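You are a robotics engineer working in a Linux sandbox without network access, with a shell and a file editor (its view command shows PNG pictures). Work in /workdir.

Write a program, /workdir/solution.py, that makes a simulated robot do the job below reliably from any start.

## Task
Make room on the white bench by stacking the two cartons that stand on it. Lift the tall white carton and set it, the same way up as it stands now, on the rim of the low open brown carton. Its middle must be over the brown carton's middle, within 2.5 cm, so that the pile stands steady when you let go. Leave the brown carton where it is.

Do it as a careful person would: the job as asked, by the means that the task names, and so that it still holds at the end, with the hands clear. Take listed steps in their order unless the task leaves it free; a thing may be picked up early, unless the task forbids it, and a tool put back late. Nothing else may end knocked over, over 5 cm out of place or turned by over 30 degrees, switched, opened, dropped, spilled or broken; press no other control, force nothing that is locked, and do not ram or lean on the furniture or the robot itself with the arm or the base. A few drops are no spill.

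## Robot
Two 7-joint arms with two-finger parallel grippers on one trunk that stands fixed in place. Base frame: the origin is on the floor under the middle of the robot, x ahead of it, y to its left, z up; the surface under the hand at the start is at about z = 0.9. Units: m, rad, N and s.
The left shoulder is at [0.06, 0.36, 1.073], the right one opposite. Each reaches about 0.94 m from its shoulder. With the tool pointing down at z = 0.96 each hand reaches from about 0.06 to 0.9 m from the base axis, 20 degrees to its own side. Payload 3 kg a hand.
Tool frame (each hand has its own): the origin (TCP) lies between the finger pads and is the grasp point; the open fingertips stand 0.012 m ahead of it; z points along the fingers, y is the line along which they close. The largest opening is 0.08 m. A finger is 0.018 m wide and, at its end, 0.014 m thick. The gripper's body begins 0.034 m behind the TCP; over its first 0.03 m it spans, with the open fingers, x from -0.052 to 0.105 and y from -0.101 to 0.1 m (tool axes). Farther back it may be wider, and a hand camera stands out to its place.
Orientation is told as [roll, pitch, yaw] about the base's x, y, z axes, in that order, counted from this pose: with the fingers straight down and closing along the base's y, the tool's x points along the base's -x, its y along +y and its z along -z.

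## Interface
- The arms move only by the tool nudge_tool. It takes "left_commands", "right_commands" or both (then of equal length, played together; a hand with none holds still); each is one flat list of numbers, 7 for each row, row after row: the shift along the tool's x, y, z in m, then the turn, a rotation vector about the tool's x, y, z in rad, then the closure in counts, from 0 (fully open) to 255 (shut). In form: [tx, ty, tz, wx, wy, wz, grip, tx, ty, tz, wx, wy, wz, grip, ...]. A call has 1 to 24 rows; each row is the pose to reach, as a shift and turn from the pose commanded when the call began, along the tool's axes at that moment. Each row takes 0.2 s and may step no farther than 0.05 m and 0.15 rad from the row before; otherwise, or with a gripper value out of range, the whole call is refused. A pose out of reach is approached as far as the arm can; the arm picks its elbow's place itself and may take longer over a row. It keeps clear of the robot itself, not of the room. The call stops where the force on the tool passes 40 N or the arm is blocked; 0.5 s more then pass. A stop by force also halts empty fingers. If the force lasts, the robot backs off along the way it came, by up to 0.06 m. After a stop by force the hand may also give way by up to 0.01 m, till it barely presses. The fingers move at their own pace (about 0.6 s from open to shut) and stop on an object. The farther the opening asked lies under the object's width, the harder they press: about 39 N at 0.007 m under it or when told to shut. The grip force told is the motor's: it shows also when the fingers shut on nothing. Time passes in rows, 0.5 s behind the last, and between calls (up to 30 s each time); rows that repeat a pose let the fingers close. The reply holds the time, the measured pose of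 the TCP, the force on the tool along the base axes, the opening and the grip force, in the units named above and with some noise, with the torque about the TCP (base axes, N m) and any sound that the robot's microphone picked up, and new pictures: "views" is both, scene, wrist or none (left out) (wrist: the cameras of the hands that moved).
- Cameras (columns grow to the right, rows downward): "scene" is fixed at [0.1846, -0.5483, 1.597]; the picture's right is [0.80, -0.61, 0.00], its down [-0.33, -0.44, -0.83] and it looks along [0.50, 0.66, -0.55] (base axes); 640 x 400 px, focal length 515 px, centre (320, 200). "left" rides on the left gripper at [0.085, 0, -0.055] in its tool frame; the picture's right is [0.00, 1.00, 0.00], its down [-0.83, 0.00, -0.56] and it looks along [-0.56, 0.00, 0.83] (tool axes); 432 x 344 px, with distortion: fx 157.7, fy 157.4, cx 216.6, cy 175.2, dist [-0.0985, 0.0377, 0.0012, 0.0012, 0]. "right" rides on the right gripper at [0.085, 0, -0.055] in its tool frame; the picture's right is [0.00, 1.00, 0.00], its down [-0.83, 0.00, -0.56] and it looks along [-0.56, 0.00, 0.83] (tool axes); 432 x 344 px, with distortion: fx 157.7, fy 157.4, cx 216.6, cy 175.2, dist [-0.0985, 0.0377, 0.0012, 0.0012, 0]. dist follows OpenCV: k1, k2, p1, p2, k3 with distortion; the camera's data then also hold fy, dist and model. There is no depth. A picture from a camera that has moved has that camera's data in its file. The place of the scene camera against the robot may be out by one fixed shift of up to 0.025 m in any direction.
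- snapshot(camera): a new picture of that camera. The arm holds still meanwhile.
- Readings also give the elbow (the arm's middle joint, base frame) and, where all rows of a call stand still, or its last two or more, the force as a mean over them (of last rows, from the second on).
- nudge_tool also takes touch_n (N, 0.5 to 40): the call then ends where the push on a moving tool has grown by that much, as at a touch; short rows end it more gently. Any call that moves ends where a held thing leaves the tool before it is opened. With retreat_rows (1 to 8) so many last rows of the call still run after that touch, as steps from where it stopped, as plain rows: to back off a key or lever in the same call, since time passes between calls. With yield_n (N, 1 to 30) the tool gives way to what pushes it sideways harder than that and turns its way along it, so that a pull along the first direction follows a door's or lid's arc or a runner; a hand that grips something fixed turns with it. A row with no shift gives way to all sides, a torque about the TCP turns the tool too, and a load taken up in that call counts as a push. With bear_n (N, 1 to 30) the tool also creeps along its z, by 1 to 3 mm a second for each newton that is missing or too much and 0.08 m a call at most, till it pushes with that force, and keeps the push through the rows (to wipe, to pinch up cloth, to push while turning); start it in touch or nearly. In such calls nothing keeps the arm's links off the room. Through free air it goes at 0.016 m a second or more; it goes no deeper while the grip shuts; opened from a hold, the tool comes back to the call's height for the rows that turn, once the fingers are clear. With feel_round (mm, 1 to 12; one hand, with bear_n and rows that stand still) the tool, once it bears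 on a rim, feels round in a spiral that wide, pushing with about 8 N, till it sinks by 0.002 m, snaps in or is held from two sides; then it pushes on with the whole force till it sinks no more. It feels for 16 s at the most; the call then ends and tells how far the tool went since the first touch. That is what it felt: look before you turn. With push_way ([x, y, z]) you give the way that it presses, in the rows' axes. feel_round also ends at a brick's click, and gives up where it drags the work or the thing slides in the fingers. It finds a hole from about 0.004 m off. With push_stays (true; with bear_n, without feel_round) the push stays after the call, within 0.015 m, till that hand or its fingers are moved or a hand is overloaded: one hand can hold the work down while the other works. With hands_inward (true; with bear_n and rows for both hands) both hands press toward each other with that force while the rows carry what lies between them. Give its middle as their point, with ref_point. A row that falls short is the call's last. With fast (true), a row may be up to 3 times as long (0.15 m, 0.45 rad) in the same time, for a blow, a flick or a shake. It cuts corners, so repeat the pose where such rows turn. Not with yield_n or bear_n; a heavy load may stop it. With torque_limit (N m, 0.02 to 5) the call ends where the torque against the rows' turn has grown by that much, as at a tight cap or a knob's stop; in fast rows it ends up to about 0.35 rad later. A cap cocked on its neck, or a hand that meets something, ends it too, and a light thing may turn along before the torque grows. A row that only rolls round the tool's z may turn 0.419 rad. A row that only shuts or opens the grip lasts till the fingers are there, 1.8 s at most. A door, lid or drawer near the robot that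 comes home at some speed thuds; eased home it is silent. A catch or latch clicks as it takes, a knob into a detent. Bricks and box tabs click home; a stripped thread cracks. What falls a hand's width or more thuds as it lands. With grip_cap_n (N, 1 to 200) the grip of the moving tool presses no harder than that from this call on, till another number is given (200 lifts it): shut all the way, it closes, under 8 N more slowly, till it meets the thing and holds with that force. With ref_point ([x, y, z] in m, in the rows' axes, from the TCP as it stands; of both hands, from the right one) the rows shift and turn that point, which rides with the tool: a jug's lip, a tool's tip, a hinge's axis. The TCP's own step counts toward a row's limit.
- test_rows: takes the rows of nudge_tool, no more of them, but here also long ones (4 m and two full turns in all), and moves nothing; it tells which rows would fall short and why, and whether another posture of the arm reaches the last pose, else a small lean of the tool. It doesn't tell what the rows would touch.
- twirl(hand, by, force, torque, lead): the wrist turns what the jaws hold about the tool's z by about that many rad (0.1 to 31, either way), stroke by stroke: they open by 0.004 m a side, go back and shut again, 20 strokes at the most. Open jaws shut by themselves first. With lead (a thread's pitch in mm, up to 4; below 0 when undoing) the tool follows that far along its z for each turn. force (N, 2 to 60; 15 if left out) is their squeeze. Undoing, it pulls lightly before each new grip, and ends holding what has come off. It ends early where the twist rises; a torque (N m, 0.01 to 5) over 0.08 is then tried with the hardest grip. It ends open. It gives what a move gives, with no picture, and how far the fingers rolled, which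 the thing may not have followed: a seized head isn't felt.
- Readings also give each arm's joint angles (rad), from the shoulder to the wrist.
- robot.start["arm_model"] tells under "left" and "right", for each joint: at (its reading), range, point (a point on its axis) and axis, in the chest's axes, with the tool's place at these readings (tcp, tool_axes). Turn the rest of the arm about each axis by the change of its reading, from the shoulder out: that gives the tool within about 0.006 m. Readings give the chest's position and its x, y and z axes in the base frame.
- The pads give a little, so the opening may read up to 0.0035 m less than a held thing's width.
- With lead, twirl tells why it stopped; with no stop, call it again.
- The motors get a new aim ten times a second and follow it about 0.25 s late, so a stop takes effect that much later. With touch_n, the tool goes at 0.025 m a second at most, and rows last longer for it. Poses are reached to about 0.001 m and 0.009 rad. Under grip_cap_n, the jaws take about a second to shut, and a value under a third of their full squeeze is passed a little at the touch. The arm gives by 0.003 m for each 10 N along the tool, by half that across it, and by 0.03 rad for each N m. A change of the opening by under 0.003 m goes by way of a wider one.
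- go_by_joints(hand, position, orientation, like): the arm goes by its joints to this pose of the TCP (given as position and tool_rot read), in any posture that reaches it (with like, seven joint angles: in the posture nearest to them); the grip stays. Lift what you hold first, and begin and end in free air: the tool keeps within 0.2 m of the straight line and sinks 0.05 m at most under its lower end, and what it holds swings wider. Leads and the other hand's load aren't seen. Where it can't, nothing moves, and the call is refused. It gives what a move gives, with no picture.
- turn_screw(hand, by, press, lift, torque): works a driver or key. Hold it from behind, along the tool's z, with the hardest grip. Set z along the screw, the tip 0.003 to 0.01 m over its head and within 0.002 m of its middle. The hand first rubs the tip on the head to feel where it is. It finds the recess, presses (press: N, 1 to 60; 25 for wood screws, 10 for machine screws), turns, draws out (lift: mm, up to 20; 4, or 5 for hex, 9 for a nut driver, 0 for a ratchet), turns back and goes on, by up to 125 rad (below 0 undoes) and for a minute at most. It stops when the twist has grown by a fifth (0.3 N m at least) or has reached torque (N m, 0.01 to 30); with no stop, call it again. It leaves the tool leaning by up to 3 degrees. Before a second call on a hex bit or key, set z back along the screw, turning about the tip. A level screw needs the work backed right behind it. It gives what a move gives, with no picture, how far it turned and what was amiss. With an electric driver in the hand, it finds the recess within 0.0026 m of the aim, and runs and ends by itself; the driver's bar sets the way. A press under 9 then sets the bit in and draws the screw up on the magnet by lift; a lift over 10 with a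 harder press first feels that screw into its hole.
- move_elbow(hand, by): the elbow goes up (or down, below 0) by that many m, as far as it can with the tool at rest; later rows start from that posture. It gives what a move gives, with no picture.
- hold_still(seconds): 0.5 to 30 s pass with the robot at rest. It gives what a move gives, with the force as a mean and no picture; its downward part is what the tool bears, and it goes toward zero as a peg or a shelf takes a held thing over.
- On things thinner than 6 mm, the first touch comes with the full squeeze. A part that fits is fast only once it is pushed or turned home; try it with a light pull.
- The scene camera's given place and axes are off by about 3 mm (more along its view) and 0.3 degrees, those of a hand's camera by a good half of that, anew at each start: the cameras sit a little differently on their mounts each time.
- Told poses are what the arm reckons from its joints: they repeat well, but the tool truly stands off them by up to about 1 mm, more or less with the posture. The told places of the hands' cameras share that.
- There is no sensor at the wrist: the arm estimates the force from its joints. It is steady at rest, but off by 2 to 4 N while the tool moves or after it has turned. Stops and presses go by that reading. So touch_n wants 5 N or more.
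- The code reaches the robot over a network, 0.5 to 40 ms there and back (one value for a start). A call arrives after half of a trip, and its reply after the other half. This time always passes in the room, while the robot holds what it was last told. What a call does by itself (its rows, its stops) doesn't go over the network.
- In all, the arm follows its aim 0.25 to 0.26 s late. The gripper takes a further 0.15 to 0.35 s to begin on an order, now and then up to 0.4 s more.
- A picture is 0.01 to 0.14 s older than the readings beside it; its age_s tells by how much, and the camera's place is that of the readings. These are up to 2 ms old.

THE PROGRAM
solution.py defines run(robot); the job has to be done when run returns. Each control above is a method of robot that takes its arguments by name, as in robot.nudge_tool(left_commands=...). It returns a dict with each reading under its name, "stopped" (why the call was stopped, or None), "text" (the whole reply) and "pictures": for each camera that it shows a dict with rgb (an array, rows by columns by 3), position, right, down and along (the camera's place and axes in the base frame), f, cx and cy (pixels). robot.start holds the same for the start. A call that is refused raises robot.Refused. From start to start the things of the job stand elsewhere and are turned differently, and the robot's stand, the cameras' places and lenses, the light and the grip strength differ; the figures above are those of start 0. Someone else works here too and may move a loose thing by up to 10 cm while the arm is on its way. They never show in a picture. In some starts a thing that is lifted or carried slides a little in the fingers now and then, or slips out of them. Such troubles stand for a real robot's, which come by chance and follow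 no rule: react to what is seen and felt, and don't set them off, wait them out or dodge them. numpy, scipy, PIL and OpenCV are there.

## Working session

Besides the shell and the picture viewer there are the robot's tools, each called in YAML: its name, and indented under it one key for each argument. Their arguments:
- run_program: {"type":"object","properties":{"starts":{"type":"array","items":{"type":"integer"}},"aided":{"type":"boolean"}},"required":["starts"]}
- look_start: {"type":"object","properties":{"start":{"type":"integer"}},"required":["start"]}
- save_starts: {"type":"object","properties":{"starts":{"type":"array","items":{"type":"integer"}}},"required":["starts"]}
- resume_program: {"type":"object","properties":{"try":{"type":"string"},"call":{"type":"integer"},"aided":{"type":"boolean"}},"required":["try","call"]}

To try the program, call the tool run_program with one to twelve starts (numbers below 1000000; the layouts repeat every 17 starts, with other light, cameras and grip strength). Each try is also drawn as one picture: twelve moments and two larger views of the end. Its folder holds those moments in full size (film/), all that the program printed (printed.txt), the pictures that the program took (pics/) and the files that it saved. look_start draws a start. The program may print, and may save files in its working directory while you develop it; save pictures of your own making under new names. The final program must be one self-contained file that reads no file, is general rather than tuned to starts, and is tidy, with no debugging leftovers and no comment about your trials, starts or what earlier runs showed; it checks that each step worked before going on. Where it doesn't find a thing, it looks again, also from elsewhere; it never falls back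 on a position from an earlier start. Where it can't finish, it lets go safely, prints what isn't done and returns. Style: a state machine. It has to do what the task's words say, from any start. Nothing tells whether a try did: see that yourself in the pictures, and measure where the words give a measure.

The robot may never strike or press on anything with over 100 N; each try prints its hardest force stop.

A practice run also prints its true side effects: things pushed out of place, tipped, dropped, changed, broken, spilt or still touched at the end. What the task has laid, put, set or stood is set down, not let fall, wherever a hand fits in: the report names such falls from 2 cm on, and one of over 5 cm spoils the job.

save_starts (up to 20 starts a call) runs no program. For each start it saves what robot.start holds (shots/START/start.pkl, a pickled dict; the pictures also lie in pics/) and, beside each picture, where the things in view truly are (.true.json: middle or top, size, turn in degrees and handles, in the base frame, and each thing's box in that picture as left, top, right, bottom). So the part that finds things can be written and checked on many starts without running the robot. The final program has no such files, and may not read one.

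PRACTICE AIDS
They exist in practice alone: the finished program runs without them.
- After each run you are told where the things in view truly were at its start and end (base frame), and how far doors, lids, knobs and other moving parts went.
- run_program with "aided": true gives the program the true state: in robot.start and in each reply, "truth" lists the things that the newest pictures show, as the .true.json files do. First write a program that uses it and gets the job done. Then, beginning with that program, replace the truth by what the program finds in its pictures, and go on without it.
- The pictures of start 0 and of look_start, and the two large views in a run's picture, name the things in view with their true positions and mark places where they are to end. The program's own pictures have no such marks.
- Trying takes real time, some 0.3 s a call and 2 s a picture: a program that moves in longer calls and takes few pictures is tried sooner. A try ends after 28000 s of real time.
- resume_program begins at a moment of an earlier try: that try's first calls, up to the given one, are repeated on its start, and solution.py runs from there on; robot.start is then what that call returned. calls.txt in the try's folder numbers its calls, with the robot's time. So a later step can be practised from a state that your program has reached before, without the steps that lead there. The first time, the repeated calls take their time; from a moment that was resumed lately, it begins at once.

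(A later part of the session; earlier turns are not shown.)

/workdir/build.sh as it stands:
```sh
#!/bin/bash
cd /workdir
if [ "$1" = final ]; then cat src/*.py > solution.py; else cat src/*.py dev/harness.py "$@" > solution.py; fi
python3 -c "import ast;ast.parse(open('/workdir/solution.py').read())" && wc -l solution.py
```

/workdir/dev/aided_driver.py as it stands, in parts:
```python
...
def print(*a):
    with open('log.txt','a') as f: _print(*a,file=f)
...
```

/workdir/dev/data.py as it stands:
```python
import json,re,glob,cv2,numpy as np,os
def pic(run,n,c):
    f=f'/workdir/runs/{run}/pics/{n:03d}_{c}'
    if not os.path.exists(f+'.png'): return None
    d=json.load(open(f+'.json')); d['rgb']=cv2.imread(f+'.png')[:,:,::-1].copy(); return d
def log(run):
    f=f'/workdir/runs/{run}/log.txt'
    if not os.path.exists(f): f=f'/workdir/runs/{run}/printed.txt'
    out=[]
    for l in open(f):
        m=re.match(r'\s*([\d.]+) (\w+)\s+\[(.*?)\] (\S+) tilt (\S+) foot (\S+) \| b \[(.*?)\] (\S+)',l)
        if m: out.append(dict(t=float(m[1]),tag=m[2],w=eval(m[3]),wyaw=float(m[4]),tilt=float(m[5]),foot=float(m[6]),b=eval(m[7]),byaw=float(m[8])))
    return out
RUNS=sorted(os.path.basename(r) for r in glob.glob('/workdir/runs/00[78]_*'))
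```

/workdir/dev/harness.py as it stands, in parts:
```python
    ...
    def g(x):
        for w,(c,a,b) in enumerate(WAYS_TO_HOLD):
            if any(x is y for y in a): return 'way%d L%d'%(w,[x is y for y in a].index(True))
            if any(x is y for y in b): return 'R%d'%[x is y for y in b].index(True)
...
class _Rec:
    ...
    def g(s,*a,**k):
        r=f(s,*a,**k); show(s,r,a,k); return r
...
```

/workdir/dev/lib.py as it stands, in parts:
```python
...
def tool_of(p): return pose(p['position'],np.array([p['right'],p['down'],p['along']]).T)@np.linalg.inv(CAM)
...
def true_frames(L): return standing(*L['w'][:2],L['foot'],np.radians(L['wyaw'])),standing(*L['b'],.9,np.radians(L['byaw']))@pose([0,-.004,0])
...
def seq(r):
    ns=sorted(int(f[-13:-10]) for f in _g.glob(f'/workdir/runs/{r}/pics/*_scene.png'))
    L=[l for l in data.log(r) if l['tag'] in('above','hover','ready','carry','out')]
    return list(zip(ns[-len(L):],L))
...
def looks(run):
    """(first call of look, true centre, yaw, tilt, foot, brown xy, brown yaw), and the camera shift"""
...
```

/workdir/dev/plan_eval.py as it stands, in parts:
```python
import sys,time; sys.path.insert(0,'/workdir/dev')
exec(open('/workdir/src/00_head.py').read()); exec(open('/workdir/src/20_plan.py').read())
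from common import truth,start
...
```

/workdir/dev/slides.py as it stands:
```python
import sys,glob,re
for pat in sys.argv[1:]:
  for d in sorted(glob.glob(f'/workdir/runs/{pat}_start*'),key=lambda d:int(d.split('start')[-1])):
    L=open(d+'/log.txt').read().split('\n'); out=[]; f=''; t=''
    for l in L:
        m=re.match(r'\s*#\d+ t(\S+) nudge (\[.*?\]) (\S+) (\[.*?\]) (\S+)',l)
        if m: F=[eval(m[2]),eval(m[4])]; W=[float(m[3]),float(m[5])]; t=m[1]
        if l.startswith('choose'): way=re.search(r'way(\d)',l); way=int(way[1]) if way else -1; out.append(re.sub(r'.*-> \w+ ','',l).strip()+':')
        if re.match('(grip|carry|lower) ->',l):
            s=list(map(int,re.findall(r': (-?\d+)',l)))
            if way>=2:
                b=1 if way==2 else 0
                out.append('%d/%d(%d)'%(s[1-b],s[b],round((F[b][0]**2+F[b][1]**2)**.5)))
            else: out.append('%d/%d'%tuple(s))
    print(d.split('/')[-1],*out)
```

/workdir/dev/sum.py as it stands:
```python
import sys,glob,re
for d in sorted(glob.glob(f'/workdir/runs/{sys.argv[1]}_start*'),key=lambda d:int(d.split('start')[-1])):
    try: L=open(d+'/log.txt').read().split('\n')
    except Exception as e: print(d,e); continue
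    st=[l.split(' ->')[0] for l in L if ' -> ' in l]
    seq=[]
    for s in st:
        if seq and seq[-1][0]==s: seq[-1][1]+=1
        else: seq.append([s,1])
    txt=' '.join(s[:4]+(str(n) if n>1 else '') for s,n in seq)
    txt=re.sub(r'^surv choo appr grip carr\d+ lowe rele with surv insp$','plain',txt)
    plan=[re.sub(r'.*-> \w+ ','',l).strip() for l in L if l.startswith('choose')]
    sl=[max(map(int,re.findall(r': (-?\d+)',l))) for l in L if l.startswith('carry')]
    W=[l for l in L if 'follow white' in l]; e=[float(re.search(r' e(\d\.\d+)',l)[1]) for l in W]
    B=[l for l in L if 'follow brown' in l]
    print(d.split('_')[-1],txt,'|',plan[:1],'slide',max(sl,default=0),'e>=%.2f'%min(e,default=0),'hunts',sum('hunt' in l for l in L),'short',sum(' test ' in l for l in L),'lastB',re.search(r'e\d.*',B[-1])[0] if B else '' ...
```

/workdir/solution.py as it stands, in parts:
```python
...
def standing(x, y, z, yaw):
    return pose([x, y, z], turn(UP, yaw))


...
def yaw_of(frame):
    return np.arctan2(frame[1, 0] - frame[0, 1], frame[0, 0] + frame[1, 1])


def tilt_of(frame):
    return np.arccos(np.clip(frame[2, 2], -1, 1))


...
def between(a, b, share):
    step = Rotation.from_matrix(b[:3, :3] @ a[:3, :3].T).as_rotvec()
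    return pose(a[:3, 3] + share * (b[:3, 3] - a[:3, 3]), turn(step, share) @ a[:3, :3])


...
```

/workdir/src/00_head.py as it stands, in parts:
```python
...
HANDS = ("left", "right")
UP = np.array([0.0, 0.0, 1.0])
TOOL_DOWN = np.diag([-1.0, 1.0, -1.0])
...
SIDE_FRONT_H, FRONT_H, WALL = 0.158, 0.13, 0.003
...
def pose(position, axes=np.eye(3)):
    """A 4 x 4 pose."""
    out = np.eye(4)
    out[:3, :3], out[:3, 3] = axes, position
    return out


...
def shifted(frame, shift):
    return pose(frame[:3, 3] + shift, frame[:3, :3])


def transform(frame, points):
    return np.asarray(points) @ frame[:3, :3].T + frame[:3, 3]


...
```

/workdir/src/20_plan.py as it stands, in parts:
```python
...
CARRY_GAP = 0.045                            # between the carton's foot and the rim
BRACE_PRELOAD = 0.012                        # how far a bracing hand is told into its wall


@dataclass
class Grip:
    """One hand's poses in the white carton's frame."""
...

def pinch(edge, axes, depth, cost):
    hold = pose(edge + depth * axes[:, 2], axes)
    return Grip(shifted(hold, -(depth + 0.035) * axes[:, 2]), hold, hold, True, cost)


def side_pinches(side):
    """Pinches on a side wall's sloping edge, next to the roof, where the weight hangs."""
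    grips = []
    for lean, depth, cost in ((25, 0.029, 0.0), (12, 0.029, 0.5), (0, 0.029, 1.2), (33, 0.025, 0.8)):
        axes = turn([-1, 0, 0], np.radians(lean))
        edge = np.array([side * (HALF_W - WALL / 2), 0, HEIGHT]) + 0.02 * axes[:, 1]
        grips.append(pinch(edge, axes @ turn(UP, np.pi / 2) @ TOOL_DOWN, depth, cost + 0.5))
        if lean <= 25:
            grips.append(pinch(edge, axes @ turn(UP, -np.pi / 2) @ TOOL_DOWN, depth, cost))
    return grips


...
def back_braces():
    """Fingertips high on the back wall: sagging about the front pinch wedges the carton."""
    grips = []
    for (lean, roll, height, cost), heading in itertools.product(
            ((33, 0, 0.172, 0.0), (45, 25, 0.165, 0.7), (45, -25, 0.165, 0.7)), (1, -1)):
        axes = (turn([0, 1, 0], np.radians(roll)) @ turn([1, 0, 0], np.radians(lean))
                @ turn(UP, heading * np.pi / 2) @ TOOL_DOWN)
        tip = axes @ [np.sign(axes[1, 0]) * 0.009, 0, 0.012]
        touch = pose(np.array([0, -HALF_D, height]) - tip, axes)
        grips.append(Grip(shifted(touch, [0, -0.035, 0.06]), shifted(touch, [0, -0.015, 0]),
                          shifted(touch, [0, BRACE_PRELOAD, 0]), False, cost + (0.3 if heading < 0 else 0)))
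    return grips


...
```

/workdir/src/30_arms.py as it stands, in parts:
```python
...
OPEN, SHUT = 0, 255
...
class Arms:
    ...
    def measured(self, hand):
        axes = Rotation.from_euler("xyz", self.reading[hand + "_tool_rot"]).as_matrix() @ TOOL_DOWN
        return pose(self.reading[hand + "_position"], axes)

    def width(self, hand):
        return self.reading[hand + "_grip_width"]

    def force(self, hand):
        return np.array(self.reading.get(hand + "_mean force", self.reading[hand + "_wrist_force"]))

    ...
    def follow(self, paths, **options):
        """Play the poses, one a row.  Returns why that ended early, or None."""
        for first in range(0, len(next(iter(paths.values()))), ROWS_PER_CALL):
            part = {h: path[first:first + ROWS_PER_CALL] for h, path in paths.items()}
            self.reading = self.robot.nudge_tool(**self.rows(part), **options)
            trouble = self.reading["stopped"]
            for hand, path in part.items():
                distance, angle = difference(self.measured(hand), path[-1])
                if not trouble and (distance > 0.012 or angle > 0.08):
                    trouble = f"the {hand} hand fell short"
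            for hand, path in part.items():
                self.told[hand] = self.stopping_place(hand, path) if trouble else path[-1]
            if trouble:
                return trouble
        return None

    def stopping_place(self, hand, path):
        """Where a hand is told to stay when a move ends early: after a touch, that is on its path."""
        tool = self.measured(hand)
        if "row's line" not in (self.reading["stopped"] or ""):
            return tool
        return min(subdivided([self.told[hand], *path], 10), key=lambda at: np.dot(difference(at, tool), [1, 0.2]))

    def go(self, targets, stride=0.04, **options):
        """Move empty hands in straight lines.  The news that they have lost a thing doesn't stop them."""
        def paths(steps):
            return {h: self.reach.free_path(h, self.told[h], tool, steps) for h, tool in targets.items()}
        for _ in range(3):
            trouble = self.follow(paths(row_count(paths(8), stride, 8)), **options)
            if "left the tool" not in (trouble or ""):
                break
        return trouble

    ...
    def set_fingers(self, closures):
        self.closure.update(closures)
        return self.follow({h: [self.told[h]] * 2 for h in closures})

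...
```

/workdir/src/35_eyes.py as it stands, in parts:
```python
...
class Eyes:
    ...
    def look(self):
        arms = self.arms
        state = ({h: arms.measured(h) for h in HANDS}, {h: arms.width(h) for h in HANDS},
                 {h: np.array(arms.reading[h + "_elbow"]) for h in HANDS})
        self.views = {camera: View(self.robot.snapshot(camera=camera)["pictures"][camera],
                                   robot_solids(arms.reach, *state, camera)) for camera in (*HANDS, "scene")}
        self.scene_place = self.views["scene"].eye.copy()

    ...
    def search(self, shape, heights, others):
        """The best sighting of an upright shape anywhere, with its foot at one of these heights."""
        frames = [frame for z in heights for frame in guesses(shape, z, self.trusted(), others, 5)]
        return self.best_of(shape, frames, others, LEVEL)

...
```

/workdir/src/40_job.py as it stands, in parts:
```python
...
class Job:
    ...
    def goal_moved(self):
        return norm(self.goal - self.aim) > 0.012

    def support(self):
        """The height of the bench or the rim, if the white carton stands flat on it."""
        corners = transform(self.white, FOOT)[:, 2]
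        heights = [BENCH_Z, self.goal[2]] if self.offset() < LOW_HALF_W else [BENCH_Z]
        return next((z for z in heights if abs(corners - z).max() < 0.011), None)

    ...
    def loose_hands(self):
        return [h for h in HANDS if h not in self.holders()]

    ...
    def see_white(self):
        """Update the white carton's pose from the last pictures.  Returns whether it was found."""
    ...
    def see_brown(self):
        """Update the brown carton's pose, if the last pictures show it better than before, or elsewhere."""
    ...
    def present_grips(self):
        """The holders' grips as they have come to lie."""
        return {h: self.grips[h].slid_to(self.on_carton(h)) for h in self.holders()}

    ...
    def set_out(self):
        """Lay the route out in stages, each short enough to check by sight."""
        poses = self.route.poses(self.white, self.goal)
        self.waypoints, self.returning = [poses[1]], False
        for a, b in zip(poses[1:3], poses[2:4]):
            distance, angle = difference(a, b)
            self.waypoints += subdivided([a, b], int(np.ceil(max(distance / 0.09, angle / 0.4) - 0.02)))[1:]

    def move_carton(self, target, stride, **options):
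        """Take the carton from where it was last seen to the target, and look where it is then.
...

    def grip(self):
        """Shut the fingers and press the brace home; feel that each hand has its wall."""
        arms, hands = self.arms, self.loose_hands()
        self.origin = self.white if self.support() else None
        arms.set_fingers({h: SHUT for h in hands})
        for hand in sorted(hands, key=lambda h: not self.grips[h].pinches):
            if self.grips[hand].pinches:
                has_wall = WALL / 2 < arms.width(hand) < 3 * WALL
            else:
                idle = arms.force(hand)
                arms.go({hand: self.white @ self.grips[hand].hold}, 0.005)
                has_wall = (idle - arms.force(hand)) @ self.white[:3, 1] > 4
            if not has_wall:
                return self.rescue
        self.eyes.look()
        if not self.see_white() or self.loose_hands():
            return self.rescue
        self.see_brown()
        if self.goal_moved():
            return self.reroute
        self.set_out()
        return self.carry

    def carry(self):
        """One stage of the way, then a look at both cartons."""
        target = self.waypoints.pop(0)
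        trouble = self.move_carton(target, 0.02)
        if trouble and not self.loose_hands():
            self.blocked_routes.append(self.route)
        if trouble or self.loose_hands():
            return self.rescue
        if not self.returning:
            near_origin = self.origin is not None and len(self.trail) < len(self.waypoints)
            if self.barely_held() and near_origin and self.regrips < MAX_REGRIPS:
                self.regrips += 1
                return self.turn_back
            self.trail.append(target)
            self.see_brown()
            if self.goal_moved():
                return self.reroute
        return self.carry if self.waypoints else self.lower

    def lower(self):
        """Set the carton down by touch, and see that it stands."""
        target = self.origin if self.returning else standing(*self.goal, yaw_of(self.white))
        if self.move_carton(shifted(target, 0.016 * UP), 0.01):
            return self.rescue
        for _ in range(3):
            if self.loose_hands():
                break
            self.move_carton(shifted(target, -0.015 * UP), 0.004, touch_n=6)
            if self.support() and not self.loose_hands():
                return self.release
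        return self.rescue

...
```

```bash
cd /workdir/dev && cat > t24.py <<'E'
from lib import *
import re
for run in ['013_start%d'%s for s in (36,37,38,40,41,42,43,44,47)]+['014_start36']:
    rec=pickle.load(open(f'/workdir/runs/{run}/rec.pkl','rb')); L,_=looks(run)
    way=int(re.search(r'way(\d)',open(f'/workdir/runs/{run}/log.txt').read())[1]); b=HANDS[1 if way==2 else 0]; p=HANDS[0 if way==2 else 1]
    out=[]
    for n,c,yaw,tilt,foot,_,_ in L:
        rd=[r for k,nm,a,r in rec[:n] if 'left_position' in r][-1]
        if rd[b+'_grip_width']>.01 or rd[p+'_grip_width']>.01: continue
        sag=c[2]-.109-foot
        out.append('t%.0f %d(%d)'%(rd['clock'],1000*(rd[b+'_position'][2]-foot),2000*sag))
    print(run,*out)
for r in data.RUNS:
    out=[]
    for n,L in seq(r):
        if L['tag']!='carry': continue
        T={h:tool_of(data.pic(r,n,h)) for h in HANDS}; tw,_=true_frames(L)
        P={h:transform(inv(tw),T[h][:3,3]) for h in HANDS}
        if abs(P['left'][0])>.1: break
        b=min(HANDS,key=lambda h:P[h][1]); out.append('%d(%d)'%(1000*P[b][2],2000*(L['w'][2]-.109-L['foot'])))
    if out: print(r,*out)
E
python3 t24.py
```

```text
013_start36 t20 177(0) t21 184(3) t24 187(6) t26 187(4) t29 190(6) t32 190(4) t35 189(4) t38 188(4) t40 188(4) t43 185(0)
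013_start37 t23 167(0) t25 172(5) t27 177(8) t30 180(5) t33 183(5) t35 185(5) t38 187(4) t41 189(4) t43 190(4) t46 191(2)
013_start38 t19 178(0) t21 181(2) t23 182(4) t25 182(1) t28 182(4) t30 182(1) t33 181(1) t35 181(2) t38 180(0)
013_start40 t22 176(0) t24 182(2) t27 187(4) t29 189(4) t31 191(2) t34 192(1) t37 197(4) t39 198(1) t42 197(2) t44 197(0)
013_start41 t19 178(0) t21 181(1) t23 214(14) t26 202(4) t30 201(2) t33 201(2) t37 198(0) t66 178(0) t68 184(6) t70 187(6) t72 189(6) t75 190(4) t78 193(8) t81 197(9) t84 199(8) t86 198(8) t89 198(4)
013_start42 t18 177(0) t20 181(2) t22 182(4) t24 182(4) t27 181(1) t30 182(4) t32 182(1) t35 182(4) t38 175(0)
013_start43 t20 177(0) t23 179(9) t25 177(10) t27 173(6) t30 173(6) t33 175(5) t35 179(6) t37 181(8) t39 183(4) t43 185(6) t45 191(6) t48 190(6) t50 188(0)
013_start44 t21 167(0) t22 170(6) t24 174(4) t26 176(6) t29 176(4) t32 182(5) t34 184(8) t37 185(5) t39 188(6) t41 192(6) t44 189(0)
013_start47 t20 178(0) t22 181(5) t24 184(6) t26 186(8) t29 190(8) t31 192(5) t34 197(9) t37 197(6) t39 196(4) t41 198(4)
014_start36 t19 177(0) t22 184(1) t24 186(4) t30 307(0) t60 178(0) t62 182(2) t65 186(2) t67 191(5) t70 195(5) t73 197(5) t76 197(4) t79 198(1) t81 198(2) t84 197(0)
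007_start2 183(3) 187(6) 190(8) 188(8) 187(6) 187(6) 187(5) 186(4) 186(6)
007_start4 185(3) 188(6) 190(8) 191(10) 192(10) 192(8) 191(10) 190(6)
008_start10 166(0) 168(2) 168(1) 169(4) 168(1) 169(1) 177(8) 176(8) 177(8) 177(8)
008_start28 179(0) 182(2) 183(4) 183(2) 183(4) 183(4) 183(2) 183(1) 184(4)
008_start3 170(0) 175(4) 177(5) 178(5) 180(8) 180(8) 180(8) 180(8) 178(5) 177(6)
008_start6 180(2) 181(4) 181(0) 186(4) 190(8) 192(9) 192(8) 194(12) 198(14)
008_start7 183(2) 185(2) 186(4) 186(4) 186(4) 187(6) 187(4) 188(5) 187(6)
008_start9 169(2) 172(4) 173(4) 175(5) 175(5) 177(8) 177(8) 178(8) 177(6)
```

```bash
cd /workdir && python3 - <<'E'
p='src/20_plan.py'; s=open(p).read()
s=s.replace('''@dataclass
class Route:''','''def sagging_like(carton, target):
    """The target, tilted like the carton but by SLIGHT_SAG at most: that much keeps a brace wedged."""
    upright = standing(*carton[:3, 3], yaw_of(carton))
    return target @ inv(upright) @ between(upright, carton, SLIGHT_SAG / max(SLIGHT_SAG, tilt_of(carton)))


@dataclass
class Route:''')
s=s.replace('''BRACE_PRELOAD = 0.012                        # how far a bracing hand is told into its wall
''','''BRACE_PRELOAD = 0.012                        # how far a bracing hand is told into its wall
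SLIGHT_SAG = 0.04
''')
open(p,'w').write(s)
p='src/40_job.py'; s=open(p).read()
s=s.replace("trouble = self.move_carton(target, 0.02)","trouble = self.move_carton(sagging_like(self.white, target), 0.02)")
open(p,'w').write(s)
E
./build.sh; awk 'length>115{print FILENAME": "FNR": "length}' src/*.py; python3 -m pyflakes solution.py 2>&1 | head
```

```text
1357 solution.py
src/10_sight.py: 305: 120
src/20_plan.py: 219: 119
src/20_plan.py: 225: 120
src/20_plan.py: 245: 118
src/35_eyes.py: 26: 118
src/40_job.py: 98: 120
src/40_job.py: 100: 116
src/40_job.py: 131: 120
src/40_job.py: 164: 128
src/40_job.py: 185: 117
src/40_job.py: 202: 118
src/40_job.py: 211: 116
src/40_job.py: 228: 124
src/40_job.py: 243: 116
src/40_job.py: 334: 126
python3.13: No module named pyflakes
```

run_program:
  starts: [54,57,58,61,62,64]
  aided: true

```text
start 54: the program ran to its end; ended at 68 s after 83 calls; force stops 0; side effects: none; picture: runs/015_start54/film.png
truly, at the start (base frame, m): narrow parts carton middle [0.742, -0.163, 1.009], turned 18.0 degrees; small carton middle [0.604, 0.184, 0.94], turned 110.0 degrees; direction switch middle [0.844, 0.382, 1.133], turned to -12.0 degrees (shut -12.0, open 12.0); cordless screwdriver middle [0.867, 0.383, 1.055], turned -90.0 degrees; black screw middle [0.608, 0.362, 0.907], turned 8.0 degrees; black screw middle [0.622, 0.365, 0.907], turned 175.0 degrees; black screw middle [0.636, 0.376, 0.907], turned 175.0 degrees; steel dish middle [0.613, 0.375, 0.91], turned -90.0 degrees; black screw middle [0.598, 0.383, 0.907], turned 165.0 degrees; foam block middle [0.763, -0.229, 1.006], turned 18.0 degrees; black screw middle [0.617, 0.39, 0.907], turned 177.0 degrees; test button middle [0.695, 0.495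, 0.948], slid to -0.0 (shut 0.0, open 0.003); conveyor roller middle [0.491, -0.36, 0.881], turned to 0.0 degrees (shut 0.0, open 360.0); conveyor roller middle [0.491, -0.411, 0.881], turned to 0.0 degrees (shut 0.0, open 360.0); conveyor roller middle [0.491, -0.462, 0.881], turned to 0.0 degrees (shut 0.0, open 360.0); conveyor roller middle [0.733, -0.36, 0.881], turned to 0.0 degrees (shut 0.0, open 360.0)
truly, at the end (base frame, m): narrow parts carton middle [0.607, 0.198, 1.089], turned 19.0 degrees; small carton middle [0.605, 0.182, 0.94], turned 110.0 degrees; foam block middle [0.627, 0.132, 1.086], turned 18.0 degrees
truly, parts that move: direction switch turns from -12 (shut) to 12 (open) degrees: -12 at the start, -12 to -12 on the way, -12 at the end; test button slides from 0 (shut) to 3 (open) mm: -0 at the start, -0 to -0 on the way, -0 at the end; conveyor roller turns from 0 (shut) to 360 (open) degrees: 0 at the start, 0 to 0 on the way, 0 at the end; conveyor roller turns from 0 (shut) to 360 (open) degrees: 0 at the start, 0 to 0 on the way, 0 at the end; conveyor roller turns from 0 (shut) to 360 (open) degrees: 0 at the start, 0 to 0 on the way, 0 at the end; conveyor roller turns from 0 (shut) to 360 (open) degrees: 0 at the start, 0 to 0 on the way, 0 at the end; spray bottle trigger turns from 0 (shut) to 20 (open) degrees: -0 at the start, -0 to -0 on the way, -0 at the end; conveyor roller turns from 0 (shut) to 360 (open) degrees: 0 at the start, 0 to 0 on the way, 0 at the end
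The white carton stands on the brown one, 12 mm from its middle.

start 57: the program ran to its end; ended at 67 s after 83 calls; force stops 0; side effects: none; picture: runs/015_start57/film.png
truly, at the start (base frame, m): narrow parts carton middle [0.633, -0.104, 1.009], turned -44.0 degrees; small carton middle [0.583, 0.213, 0.94], turned 151.0 degrees; foam block middle [0.585, -0.154, 1.006], turned -44.0 degrees; black screw middle [0.498, 0.412, 0.907], turned 8.0 degrees; black screw middle [0.512, 0.415, 0.907], turned 175.0 degrees; steel dish middle [0.503, 0.425, 0.91], turned -90.0 degrees; black screw middle [0.488, 0.433, 0.907], turned 165.0 degrees; black screw middle [0.526, 0.426, 0.907], turned 175.0 degrees; black screw middle [0.507, 0.44, 0.907], turned 177.0 degrees; direction switch middle [0.844, 0.432, 1.133], turned to -12.0 degrees (shut -12.0, open 12.0); conveyor roller middle [0.491, -0.31, 0.881], turned to 0.0 degrees (shut 0.0, open 360.0)
truly, at the end (base frame, m): narrow parts carton middle [0.583, 0.213, 1.089], turned -14.0 degrees; small carton middle [0.582, 0.211, 0.94], turned 151.0 degrees; foam block middle [0.565, 0.147, 1.086], turned -14.0 degrees
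truly, parts that move: direction switch turns from -12 (shut) to 12 (open) degrees: -12 at the start, -12 to -12 on the way, -12 at the end; conveyor roller turns from 0 (shut) to 360 (open) degrees: 0 at the start, 0 to 0 on the way, 0 at the end; conveyor roller turns from 0 (shut) to 360 (open) degrees: 0 at the start, 0 to 0 on the way, 0 at the end; conveyor roller turns from 0 (shut) to 360 (open) degrees: 0 at the start, 0 to 0 on the way, 0 at the end; conveyor roller turns from 0 (shut) to 360 (open) degrees: 0 at the start, 0 to 0 on the way, 0 at the end; conveyor roller turns from 0 (shut) to 360 (open) degrees: 0 at the start, 0 to 0 on the way, 0 at the end; conveyor roller turns from 0 (shut) to 360 (open) degrees: 0 at the start, 0 to 0 on the way, 0 at the end; spray bottle trigger turns from 0 (shut) to 20 (open) degrees: -0 at the start, -0 to -0 on the way, -0 at the end
The white carton stands on the brown one, 3 mm from its middle.

start 58: the program ran to its end; ended at 60 s after 81 calls; force stops 0; side effects: none; picture: runs/015_start58/film.png
truly, at the start (base frame, m): narrow parts carton middle [0.608, -0.249, 1.009], turned 14.0 degrees; small carton middle [0.609, 0.097, 0.94], turned -56.0 degrees; foam block middle [0.625, -0.316, 1.006], turned 14.0 degrees; conveyor roller middle [0.441, -0.41, 0.881], turned to 0.0 degrees (shut 0.0, open 360.0); cordless screwdriver middle [0.817, 0.333, 1.055], turned -90.0 degrees; steel dish middle [0.505, 0.325, 0.91], turned -90.0 degrees; conveyor roller middle [0.441, -0.461, 0.881], turned to 0.0 degrees (shut 0.0, open 360.0); black screw middle [0.49, 0.333, 0.907], turned 165.0 degrees; conveyor roller middle [0.441, -0.512, 0.881], turned to 0.0 degrees (shut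 0.0, open 360.0); test button middle [0.645, 0.445, 0.948], slid to -0.0 (shut 0.0, open 0.003)
truly, at the end (base frame, m): narrow parts carton middle [0.606, 0.101, 1.089], turned 15.0 degrees; small carton middle [0.609, 0.097, 0.94], turned -56.0 degrees; foam block middle [0.623, 0.033, 1.086], turned 14.0 degrees
truly, parts that move: conveyor roller turns from 0 (shut) to 360 (open) degrees: 0 at the start, 0 to 0 on the way, 0 at the end; conveyor roller turns from 0 (shut) to 360 (open) degrees: 0 at the start, 0 to 0 on the way, 0 at the end; conveyor roller turns from 0 (shut) to 360 (open) degrees: 0 at the start, 0 to 0 on the way, 0 at the end; test button slides from 0 (shut) to 3 (open) mm: -0 at the start, -0 to -0 on the way, -0 at the end; red earthing clip turns from 0 (shut) to 75 (open) degrees: 0 at the start, 0 to 0 on the way, 0 at the end; conveyor roller turns from 0 (shut) to 360 (open) degrees: 0 at the start, 0 to 0 on the way, 0 at the end; conveyor roller turns from 0 (shut) to 360 (open) degrees: 0 at the start, 0 to 0 on the way, 0 at the end; conveyor roller turns from 0 (shut) to 360 (open) degrees: 0 at the start, 0 to 0 on the way, 0 at the end
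The white carton stands on the brown one, 6 mm from its middle.

start 61: the program ran to its end; ended at 64 s after 88 calls; force stops 0; side effects: none; picture: runs/015_start61/film.png
truly, at the start (base frame, m): narrow parts carton middle [0.446, -0.131, 1.009], turned -178.0 degrees; small carton middle [0.759, 0.138, 0.94], turned 89.0 degrees; direction switch middle [0.794, 0.432, 1.133], turned to -12.0 degrees (shut -12.0, open 12.0); foam block middle [0.443, -0.062, 1.006], turned -178.0 degrees; cordless screwdriver middle [0.817, 0.433, 1.055], turned -90.0 degrees; torque arm cord middle [0.753, -0.532, 1.443]; steel dish middle [0.645, 0.373, 0.91], turned -90.0 degrees; test button middle [0.645, 0.545, 0.948], slid to -0.0 (shut 0.0, open 0.003)
truly, at the end (base frame, m): narrow parts carton middle [0.761, 0.136, 1.089], turned 167.0 degrees; small carton middle [0.759, 0.14, 0.94], turned 89.0 degrees; torque arm cord middle [0.753, -0.532, 1.443]
truly, parts that move: direction switch turns from -12 (shut) to 12 (open) degrees: -12 at the start, -12 to -12 on the way, -12 at the end; test button slides from 0 (shut) to 3 (open) mm: -0 at the start, -0 to -0 on the way, -0 at the end; conveyor roller turns from 0 (shut) to 360 (open) degrees: 0 at the start, 0 to 0 on the way, 0 at the end; conveyor roller turns from 0 (shut) to 360 (open) degrees: 0 at the start, 0 to 0 on the way, 0 at the end; conveyor roller turns from 0 (shut) to 360 (open) degrees: 0 at the start, 0 to 0 on the way, 0 at the end; conveyor roller turns from 0 (shut) to 360 (open) degrees: 0 at the start, 0 to 0 on the way, 0 at the end; conveyor roller turns from 0 (shut) to 360 (open) degrees: 0 at the start, 0 to 0 on the way, 0 at the end; conveyor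 roller turns from 0 (shut) to 360 (open) degrees: 0 at the start, 0 to 0 on the way, 0 at the end
The white carton stands on the brown one, 7 mm from its middle.

start 62: the program ran to its end; ended at 66 s after 83 calls; force stops 0; side effects: none; picture: runs/015_start62/film.png
truly, at the start (base frame, m): narrow parts carton middle [0.548, -0.191, 1.009], turned 162.0 degrees; small carton middle [0.585, 0.135, 0.94], turned 109.0 degrees; direction switch middle [0.844, 0.382, 1.133], turned to -12.0 degrees (shut -12.0, open 12.0); foam block middle [0.569, -0.125, 1.006], turned 162.0 degrees; cordless screwdriver middle [0.867, 0.383, 1.055], turned -90.0 degrees; black screw middle [0.631, 0.362, 0.907], turned 8.0 degrees; black screw middle [0.645, 0.365, 0.907], turned 175.0 degrees; steel dish middle [0.636, 0.375, 0.91], turned -90.0 degrees; black screw middle [0.659, 0.376, 0.907], turned 175.0 degrees; black screw middle [0.621, 0.383, 0.907], turned 165.0 degrees; black screw middle [0.64, 0.39, 0.907], turned 177.0 degrees; conveyor roller middle [0.491, -0.36, 0.881], turned to 0.0 degrees (shut 0.0, open 360.0); conveyor roller middle [0.491, -0.411, 0.881], turned to 0.0 degrees (shut 0.0, open 360.0); test button middle [0.695, 0.495, 0.948], slid to -0.0 (shut 0.0, open 0.003); conveyor roller middle [0.491, -0.462, 0.881], turned to 0.0 degrees (shut 0.0, open 360.0); tare button middle [0.984, 0.125, 0.936], slid to -0.0 (shut 0.0, open 0.002)
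truly, at the end (base frame, m): narrow parts carton middle [0.585, 0.132, 1.089], turned 162.0 degrees; small carton middle [0.585, 0.136, 0.94], turned 109.0 degrees; foam block middle [0.607, 0.197, 1.086], turned 162.0 degrees
truly, parts that move: direction switch turns from -12 (shut) to 12 (open) degrees: -12 at the start, -12 to -12 on the way, -12 at the end; conveyor roller turns from 0 (shut) to 360 (open) degrees: 0 at the start, 0 to 0 on the way, 0 at the end; conveyor roller turns from 0 (shut) to 360 (open) degrees: 0 at the start, 0 to 0 on the way, 0 at the end; test button slides from 0 (shut) to 3 (open) mm: -0 at the start, -0 to -0 on the way, -0 at the end; conveyor roller turns from 0 (shut) to 360 (open) degrees: 0 at the start, 0 to 0 on the way, 0 at the end; tare button slides from 0 (shut) to 2 (open) mm: -0 at the start, -0 to -0 on the way, -0 at the end; conveyor roller turns from 0 (shut) to 360 (open) degrees: 0 at the start, 0 to 0 on the way, 0 at the end; conveyor roller turns from 0 (shut) to 360 (open) degrees: 0 at the start, 0 to 0 on the way, 0 at the end
The white carton stands on the brown one, 5 mm from its middle.

start 64: the program ran to its end; ended at 76 s after 83 calls; force stops 0; side effects: none; picture: runs/015_start64/film.png
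truly, at the start (base frame, m): narrow parts carton middle [0.572, -0.129, 1.009], turned -175.0 degrees; small carton middle [0.618, 0.2, 0.94], turned 144.0 degrees; foam block middle [0.566, -0.061, 1.006], turned -175.0 degrees; direction switch middle [0.794, 0.432, 1.133], turned to -12.0 degrees (shut -12.0, open 12.0); black screw middle [0.551, 0.412, 0.907], turned 8.0 degrees; black screw middle [0.541, 0.433, 0.907], turned 165.0 degrees; steel dish middle [0.556, 0.425, 0.91], turned -90.0 degrees; black screw middle [0.579, 0.426, 0.907], turned 175.0 degrees; black screw middle [0.56, 0.44, 0.907], turned 177.0 degrees; cordless screwdriver middle [0.817, 0.433, 1.055], turned -90.0 degrees; conveyor roller middle [0.441, -0.31, 0.881], turned to 0.0 degrees (shut 0.0, open 360.0)
truly, at the end (base frame, m): narrow parts carton middle [0.615, 0.199, 1.089], turned 170.0 degrees; small carton middle [0.618, 0.203, 0.94], turned 144.0 degrees; foam block middle [0.627, 0.266, 1.086], turned 169.0 degrees
truly, parts that move: direction switch turns from -12 (shut) to 12 (open) degrees: -12 at the start, -12 to -12 on the way, -12 at the end; conveyor roller turns from 0 (shut) to 360 (open) degrees: 0 at the start, 0 to 0 on the way, 0 at the end; conveyor roller turns from 0 (shut) to 360 (open) degrees: 0 at the start, 0 to 0 on the way, 0 at the end; conveyor roller turns from 0 (shut) to 360 (open) degrees: 0 at the start, 0 to 0 on the way, 0 at the end; conveyor roller turns from 0 (shut) to 360 (open) degrees: 0 at the start, 0 to 0 on the way, 0 at the end; conveyor roller turns from 0 (shut) to 360 (open) degrees: 0 at the start, 0 to 0 on the way, 0 at the end; conveyor roller turns from 0 (shut) to 360 (open) degrees: 0 at the start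, 0 to 0 on the way, 0 at the end; conveyor roller turns from 0 (shut) to 360 (open) degrees: 0 at the start, 0 to 0 on the way, 0 at the end
The white carton stands on the brown one, 5 mm from its middle.
```

```bash
cd /workdir && python3 dev/slides.py 015; python3 dev/sum.py 015 | cut -c1-200; tail -48 runs/015_start54/log.txt | cut -c1-150 | sed 's/  */ /g'; head -5 runs/015_start54/log.txt
```

```text
015_start54 way2 L3 R4 turn 0 draw 0.05: 6/-2(14) 9/1(12) 9/4(12) 10/8(11) 9/10(9) 7/10(11) 8/13(12) 10/12(11) 6/19(2)
015_start57 way2 L3 R0 turn 30 draw 0.05: 0/1(13) 2/1(13) 3/7(14) 3/11(14) 3/19(10) 3/21(8) 3/22(9) 3/21(8) -1/21(7)
015_start58 way2 L0 R0 turn 0 draw 0.00: 1/-3(15) 6/3(11) 5/0(14) 6/8(15) 6/8(14) 6/10(14) 6/13(16) 5/10(12) 1/4(1)
015_start61 way3 L2 R1 turn -15 draw 0.00: 1/0(20) 7/1(16) 7/1(18) 7/1(16) 7/2(14) 6/0(11) 7/4(11) 6/7(9) 6/7(11) 2/9(3)
015_start62 way3 L0 R0 turn 0 draw 0.00: 2/1(11) 5/3(10) 5/5(9) 5/6(12) 5/5(11) 5/6(9) 6/8(9) 5/7(10) 4/12(3)
015_start64 way3 L0 R0 turn -15 draw 0.00: 1/-5(13) 5/-2(11) 4/-4(10) 5/-4(10) 5/-2(9) 6/-4(10) 6/0(9) 7/-4(10) 3/-8(4)
start54 plain | ['way2 L3 R4 turn 0 draw 0.05'] slide 13 e>=0.55 hunts 3 short 0 lastB e0.63 c1.00 n28 m2.1 d1.5 v3 real time 175
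start57 plain | ['way2 L3 R0 turn 30 draw 0.05'] slide 22 e>=0.60 hunts 1 short 0 lastB e0.67 c1.00 n21 m1.9 d2.2 v3 real time 154
start58 plain | ['way2 L0 R0 turn 0 draw 0.00'] slide 13 e>=0.65 hunts 1 short 0 lastB e0.65 c1.00 n26 m2.1 d1.7 v3 real time 151
start61 plain | ['way3 L2 R1 turn -15 draw 0.00'] slide 7 e>=0.68 hunts 0 short 0 lastB e0.60 c1.00 n49 m2.4 d1.2 v3 real time 151
start62 plain | ['way3 L0 R0 turn 0 draw 0.00'] slide 8 e>=0.63 hunts 2 short 0 lastB e0.49 c0.99 n41 m1.5 d1.4 v3 real time 166
start64 plain | ['way3 L0 R0 turn -15 draw 0.00'] slide 7 e>=0.56 hunts 5 short 0 lastB e0.39 c0.84 n40 m0.6 d1.8 v3 real time 186
 #50 TRUE [0.63, 0.104, 1.134] 18.0 tilt 2 foot 1.02 | b [0.604, 0.184] 110.0
 follow white (0.625 0.105 z1.023 y17.9 t1.2,0.3) e0.66 c1.00 n208 m6.0 d0.4 v3
 follow brown (0.604 0.187 z0.900 y109.7 t-0.0,0.0) e0.61 c1.00 n30 m2.0 d1.7 v3
 search brown (0.576 0.203 z0.900 y21.2 t-0.0,0.0) e0.68 c1.00 n29 m2.3 d1.5 v3
 hunt brown (0.603 0.187 z0.900 y109.0 t-0.0,0.0) e0.61 c1.00 n31 m2.0 d1.6 v3
carry -> carry {'left': 8, 'right': 13} 
 #52 t40.4 nudge [-3, 12, -6] 2.9 [3, -11, -1] 0.0 
 #55 TRUE [0.61, 0.191, 1.136] 18.0 tilt 2 foot 1.021 | b [0.604, 0.184] 110.0
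 follow white (0.606 0.191 z1.025 y18.4 t0.5,0.5) e0.70 c1.00 n181 m6.1 d0.4 v3
 follow brown (0.608 0.187 z0.900 y110.3 t-0.0,0.0) e0.76 c1.00 n20 m2.4 d1.7 v3
carry -> lower {'left': 10, 'right': 12} 
 #57 t42.5 nudge [-4, 14, -7] 2.9 [2, -13, 2] 0.0 
 #60 TRUE [0.608, 0.194, 1.105] 19.0 tilt 2 foot 0.991 | b [0.604, 0.184] 110.0
 follow white (0.604 0.195 z0.995 y18.6 t0.7,-0.2) e0.66 c1.00 n182 m5.5 d0.4 v3
 #62 t44.1 nudge [-2, 3, -6] 2.9 [1, -2, -1] 0.0 stopped in row 3 (left hand): the force on the tool changed by as much as was asked; the commanded 
 #65 TRUE [0.608, 0.195, 1.099] 19.0 tilt 3 foot 0.984 | b [0.604, 0.184] 110.0
 follow white (0.604 0.194 z0.988 y18.8 t0.8,0.2) e0.69 c1.00 n182 m6.0 d0.4 v3
lower -> release {'left': 6, 'right': 19} offset 7.3
 #66 t46.4 nudge [-1, -1, -5] 3.3 [0, 3, 0] 0.0 
 #67 t48.9 nudge [0, -1, 0] 80.1 [0, 2, 1] 0.0 
release -> withdraw 
 #68 t50.2 nudge [-1, -1, 0] 80.1 [0, 3, -1] 0.0 
 #71 TRUE [0.607, 0.198, 1.089] 19.0 tilt 0 foot 0.98 | b [0.605, 0.182] 110.0
 follow white (0.603 0.197 z0.976 y18.8 t-1.7,-0.2) e0.65 c1.00 n215 m5.9 d0.5 v3
 follow white (0.604 0.197 z0.980 y19.1 t0.0,-0.0) e0.55 c1.00 n218 m4.4 d0.4 v3
 follow brown (0.608 0.185 z0.900 y110.2 t-0.0,0.0) e0.82 c0.98 n23 m2.6 d1.6 v3
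 search brown (0.628 0.142 z0.900 y110.2 t0.0,-0.0) e0.51 c0.75 n18 m0.6 d3.2 v3
 hunt brown (0.516 0.220 z0.900 y111.6 t-0.0,0.0) e0.01 c1.00 n20 m-1.1 d24.0 v3
 #72 t53.9 nudge [0, -1, 0] 80.1 [0, 1, 0] 0.0 
withdraw -> survey 
 #73 t58.5 nudge [1, 1, -2] 80.1 [-1, 2, 6] 79.6 
 #74 t59.4 nudge [2, 2, -2] 80.1 [-1, 4, 5] 79.6 
 #77 TRUE [0.607, 0.198, 1.089] 19.0 tilt 0 foot 0.98 | b [0.605, 0.182] 110.0
 follow white (0.603 0.199 z0.979 y19.0 t-0.1,0.1) e0.70 c0.99 n329 m8.1 d0.3 v3
 follow white (0.603 0.199 z0.980 y19.0 t-0.0,0.0) e0.69 c0.99 n330 m7.9 d0.3 v3
 follow brown (0.608 0.187 z0.900 y109.6 t-0.0,0.0) e0.54 c1.00 n10 m1.0 d5.9 v3
 search brown (0.555 0.236 z0.900 y21.4 t-0.0,-0.0) e0.05 c0.12 n57 m-0.0 d3.7 v3
 hunt brown (0.617 0.191 z0.900 y110.1 t-0.0,0.0) e0.51 c1.00 n10 m0.9 d9.5 v3
 shift [-10. -2. -12.] 149
survey -> inspect 
 #79 t64.7 nudge [2, 0, -1] 80.1 [-1, 2, 4] 79.6 
 #82 TRUE [0.607, 0.198, 1.089] 19.0 tilt 0 foot 0.98 | b [0.605, 0.182] 110.0
 follow white (0.603 0.198 z0.980 y19.1 t-1.0,0.0) e0.65 c1.00 n288 m6.7 d0.3 v3
 follow white (0.603 0.199 z0.980 y19.1 t-0.0,-0.0) e0.65 c1.00 n291 m6.7 d0.3 v3
 follow brown (0.608 0.183 z0.900 y109.2 t-0.0,0.0) e0.63 c1.00 n28 m2.1 d1.5 v3
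 #83 t67.8 nudge [2, 0, -1] 80.1 [-3, 3, 6] 79.6 
inspect -> None offset 12.2
real time 175
   #1 t1.9 nudge [1, 0, -1] 80.1 [0, 0, -1] 80.1 
   #4 TRUE [0.742, -0.163, 1.009] 18.0 tilt 0 foot 0.9 | b [0.604, 0.184] 110.0
     search white (0.739 -0.162 z0.900 y17.8 t0.0,-0.0) e0.50 c1.00 n169 m3.3 d0.6 v2
     search brown (0.602 0.187 z0.900 y109.9 t-0.0,0.0) e0.58 c1.00 n110 m3.5 d0.8 v2
     shift [-10.  -2. -12.] 149
```

```bash
cd /workdir/dev && cat > t25.py <<'E'
from lib import *
import re
for run in sys.argv[1:]:
    rec=pickle.load(open(f'/workdir/runs/{run}/rec.pkl','rb')); L,_=looks(run)
    way=int(re.search(r'way(\d)',open(f'/workdir/runs/{run}/log.txt').read())[1]); b=HANDS[1 if way==2 else 0]; p=HANDS[0 if way==2 else 1]
    k=[i for i,r in enumerate(rec) if 'changed by as much' in (r[3].get('stopped') or '')][-1]
    T=np.array([*L[-1][5],.98]); yaw=np.radians(L[-1][2]); Y=np.array([-np.sin(yaw),np.cos(yaw),0])
    print(run,rec[k][3]['stopped'][:330] if run==sys.argv[1] else rec[k][3]['stopped'][:32])
    for n,nm,a,r in rec[k-11:k+11]:
        if nm=='nudge_tool': print('  #%d'%n,*['%s y%.1f z%.1f F%s'%(h[0],1000*(r[h+'_position']-T)@Y,1000*(r[h+'_position'][2]-T[2]),np.round([np.array(r[h+'_wrist_force'])@Y,r[h+'_wrist_force'][2]])) for h in (p,b)])
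        for l in L:
            if l[0]==n: print('       true y%.0f z%.0f foot %.0f tilt %d'%(1000*(l[1]-T)@Y,1000*(l[1][2]-1.089),1000*(l[4]-.98),l[3]))
E
python3 t25.py 015_start54 015_start58 015_start62 013_start36
```

```text
015_start54 stopped in row 3 (left hand): the force on the tool changed by as much as was asked; the commanded pose now lies on the row's line, as far along as the tool got
  #52 l y130.2 z159.3 F[12. -6.] r y-134.6 z222.9 F[-11.  -1.]
       true y7 z47 foot 41 tilt 2
  #57 l y133.2 z128.0 F[14. -7.] r y-130.9 z195.9 F[-13.   2.]
       true y10 z16 foot 11 tilt 2
  #62 l y134.4 z122.8 F[ 4. -6.] r y-132.3 z191.9 F[-2. -1.]
       true y11 z10 foot 4 tilt 3
  #66 l y132.9 z124.3 F[-1. -5.] r y-157.1 z193.1 F[3. 0.]
  #67 l y132.6 z124.6 F[-1.  0.] r y-157.5 z193.0 F[2. 1.]
  #68 l y131.6 z182.3 F[-0. -0.] r y-177.7 z253.2 F[ 3. -1.]
       true y14 z0 foot 0 tilt 0
  #72 l y128.4 z321.1 F[-0. -0.] r y-177.1 z318.3 F[ 1. -0.]
015_start58 stopped in row 7 (left hand): th
  #51 l y123.6 z152.1 F[11. -6.] r y-140.9 z232.2 F[-13.   0.]
       true y0 z47 foot 42 tilt 2
  #56 l y128.4 z118.1 F[11. -6.] r y-133.9 z203.9 F[-12.   2.]
       true y5 z16 foot 13 tilt 1
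  #61 l y127.9 z101.1 F[0. 0.] r y-133.8 z184.4 F[-1. -1.]
       true y5 z0 foot 0 tilt 0
  #65 l y127.9 z101.1 F[0. 0.] r y-160.5 z184.4 F[ 0. -1.]
  #66 l y128.0 z101.0 F[0. 0.] r y-160.6 z184.2 F[ 1. -1.]
  #67 l y128.1 z165.2 F[ 0. -2.] r y-180.6 z244.6 F[-0. -0.]
       true y5 z0 foot 0 tilt 0
  #71 l y128.0 z318.4 F[-0. -1.] r y-179.5 z317.1 F[ 0. -2.]
015_start62 stopped in row 7 (right hand): t
  #52 r y126.2 z149.0 F[12. -7.] l y-134.4 z229.2 F[-11.  -0.]
       true y3 z46 foot 44 tilt 1
  #57 r y126.1 z118.0 F[11. -7.] l y-134.1 z200.8 F[-10.   2.]
       true y4 z16 foot 15 tilt 0
  #62 r y127.1 z101.1 F[5. 1.] l y-134.8 z183.9 F[-3.  0.]
       true y4 z0 foot 0 tilt 0
  #66 r y126.8 z101.2 F[3. 1.] l y-160.4 z184.3 F[1. 0.]
  #67 r y126.7 z101.3 F[1. 0.] l y-160.5 z184.3 F[1. 0.]
  #68 r y126.5 z165.2 F[ 1. -1.] l y-180.0 z244.1 F[1. 0.]
       true y4 z0 foot 0 tilt 0
  #72 r y126.7 z318.2 F[-1.  0.] l y-180.3 z318.2 F[ 1. -0.]
013_start36 stopped in row 6 (left hand): th
  #51 l y131.6 z145.0 F[12. -7.] r y-128.5 z228.3 F[-14.   0.]
       true y9 z42 foot 40 tilt 1
  #56 l y132.4 z115.0 F[13. -5.] r y-127.2 z199.6 F[-11.   0.]
       true y10 z13 foot 11 tilt 1
  #61 l y132.9 z101.1 F[ 2. -2.] r y-128.2 z185.2 F[-5. -1.]
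       true y10 z0 foot 0 tilt 0
  #65 l y132.8 z101.1 F[2. 0.] r y-153.5 z185.8 F[ 1. -1.]
  #66 l y132.4 z100.9 F[ 0. -0.] r y-153.5 z185.7 F[ 1. -1.]
  #67 l y132.5 z165.0 F[-1. -1.] r y-173.5 z245.2 F[ 1. -2.]
       true y9 z0 foot 0 tilt 0
  #71 l y132.2 z318.3 F[-1.  0.] r y-173.6 z318.2 F[ 0. -2.]
```

```bash
cd /workdir && python3 - <<'E'
def sub(p,*pairs):
    s=open(p).read()
    for a,b in pairs:
        assert s.count(a)==1,(p,a,s.count(a)); s=s.replace(a,b)
    open(p,'w').write(s)
sub('src/20_plan.py',
('BRACE_PRELOAD = 0.012                        # how far a bracing hand is told into its wall',
 'PRELOAD = 0.006                              # how far a front pinch and a brace are each told inward'),
('''def pinch(edge, axes, depth, cost):
    hold = pose(edge + depth * axes[:, 2], axes)
    return Grip(shifted(hold, -(depth + 0.035) * axes[:, 2]), hold, hold, True, cost)
''','''def pinch(edge, axes, depth, cost, preload=0.0):
    ready = pose(edge + depth * axes[:, 2], axes)
    return Grip(shifted(ready, -(depth + 0.035) * axes[:, 2]), ready, shifted(ready, [0, -preload, 0]), True, cost)
'''),
("@ TOOL_DOWN, depth, cost)\n            for heading in (0, np.pi)","@ TOOL_DOWN, depth, cost, PRELOAD)\n            for heading in (0, np.pi)"),
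("BRACE_PRELOAD, 0]","PRELOAD, 0]"))
s=open('src/30_arms.py').read()
a=s.index('    def stopping_place'); b=s.index('    def go(self')
s=s[:a]+s[b:]
s=s.replace("self.stopping_place(hand, path) if trouble","self.measured(hand) if trouble")
open('src/30_arms.py','w').write(s)
s=open('src/40_job.py').read()
a=s.index('    def grip(self):'); b=s.index('    def carry(self):')
s=s[:a]+'''    def grip(self):
        """Shut the fingers and press the brace home; feel that each hand has its wall."""
        arms, hands = self.arms, self.loose_hands()
        self.origin = self.white if self.support() else None
        arms.set_fingers({h: SHUT for h in hands})
        if not all(WALL / 2 < arms.width(h) < 3 * WALL for h in hands if self.grips[h].pinches):
            return self.rescue
        for brace in (h for h in hands if not self.grips[h].pinches):
            idle = arms.force(brace)
            arms.go({h: self.white @ g.hold for h, g in {**self.present_grips(), brace: self.grips[brace]}.items()},
                    0.005)
            if (idle - arms.force(brace)) @ self.white[:3, 1] < 4:
                return self.rescue
        self.eyes.look()
        if not self.see_white() or self.loose_hands():
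            return self.rescue
        self.see_brown()
        if self.goal_moved():
            return self.reroute
        self.set_out()
        return self.carry

'''+s[b:]
s=s.replace("if self.move_carton(shifted(target, 0.016 * UP), 0.01):","if self.move_carton(sagging_like(self.white, shifted(target, 0.018 * UP)), 0.01):")
s=s.replace("0.004, touch_n=6)","0.004, touch_n=10)")
open('src/40_job.py','w').write(s)
E
./build.sh
```

```text
1349 solution.py
```

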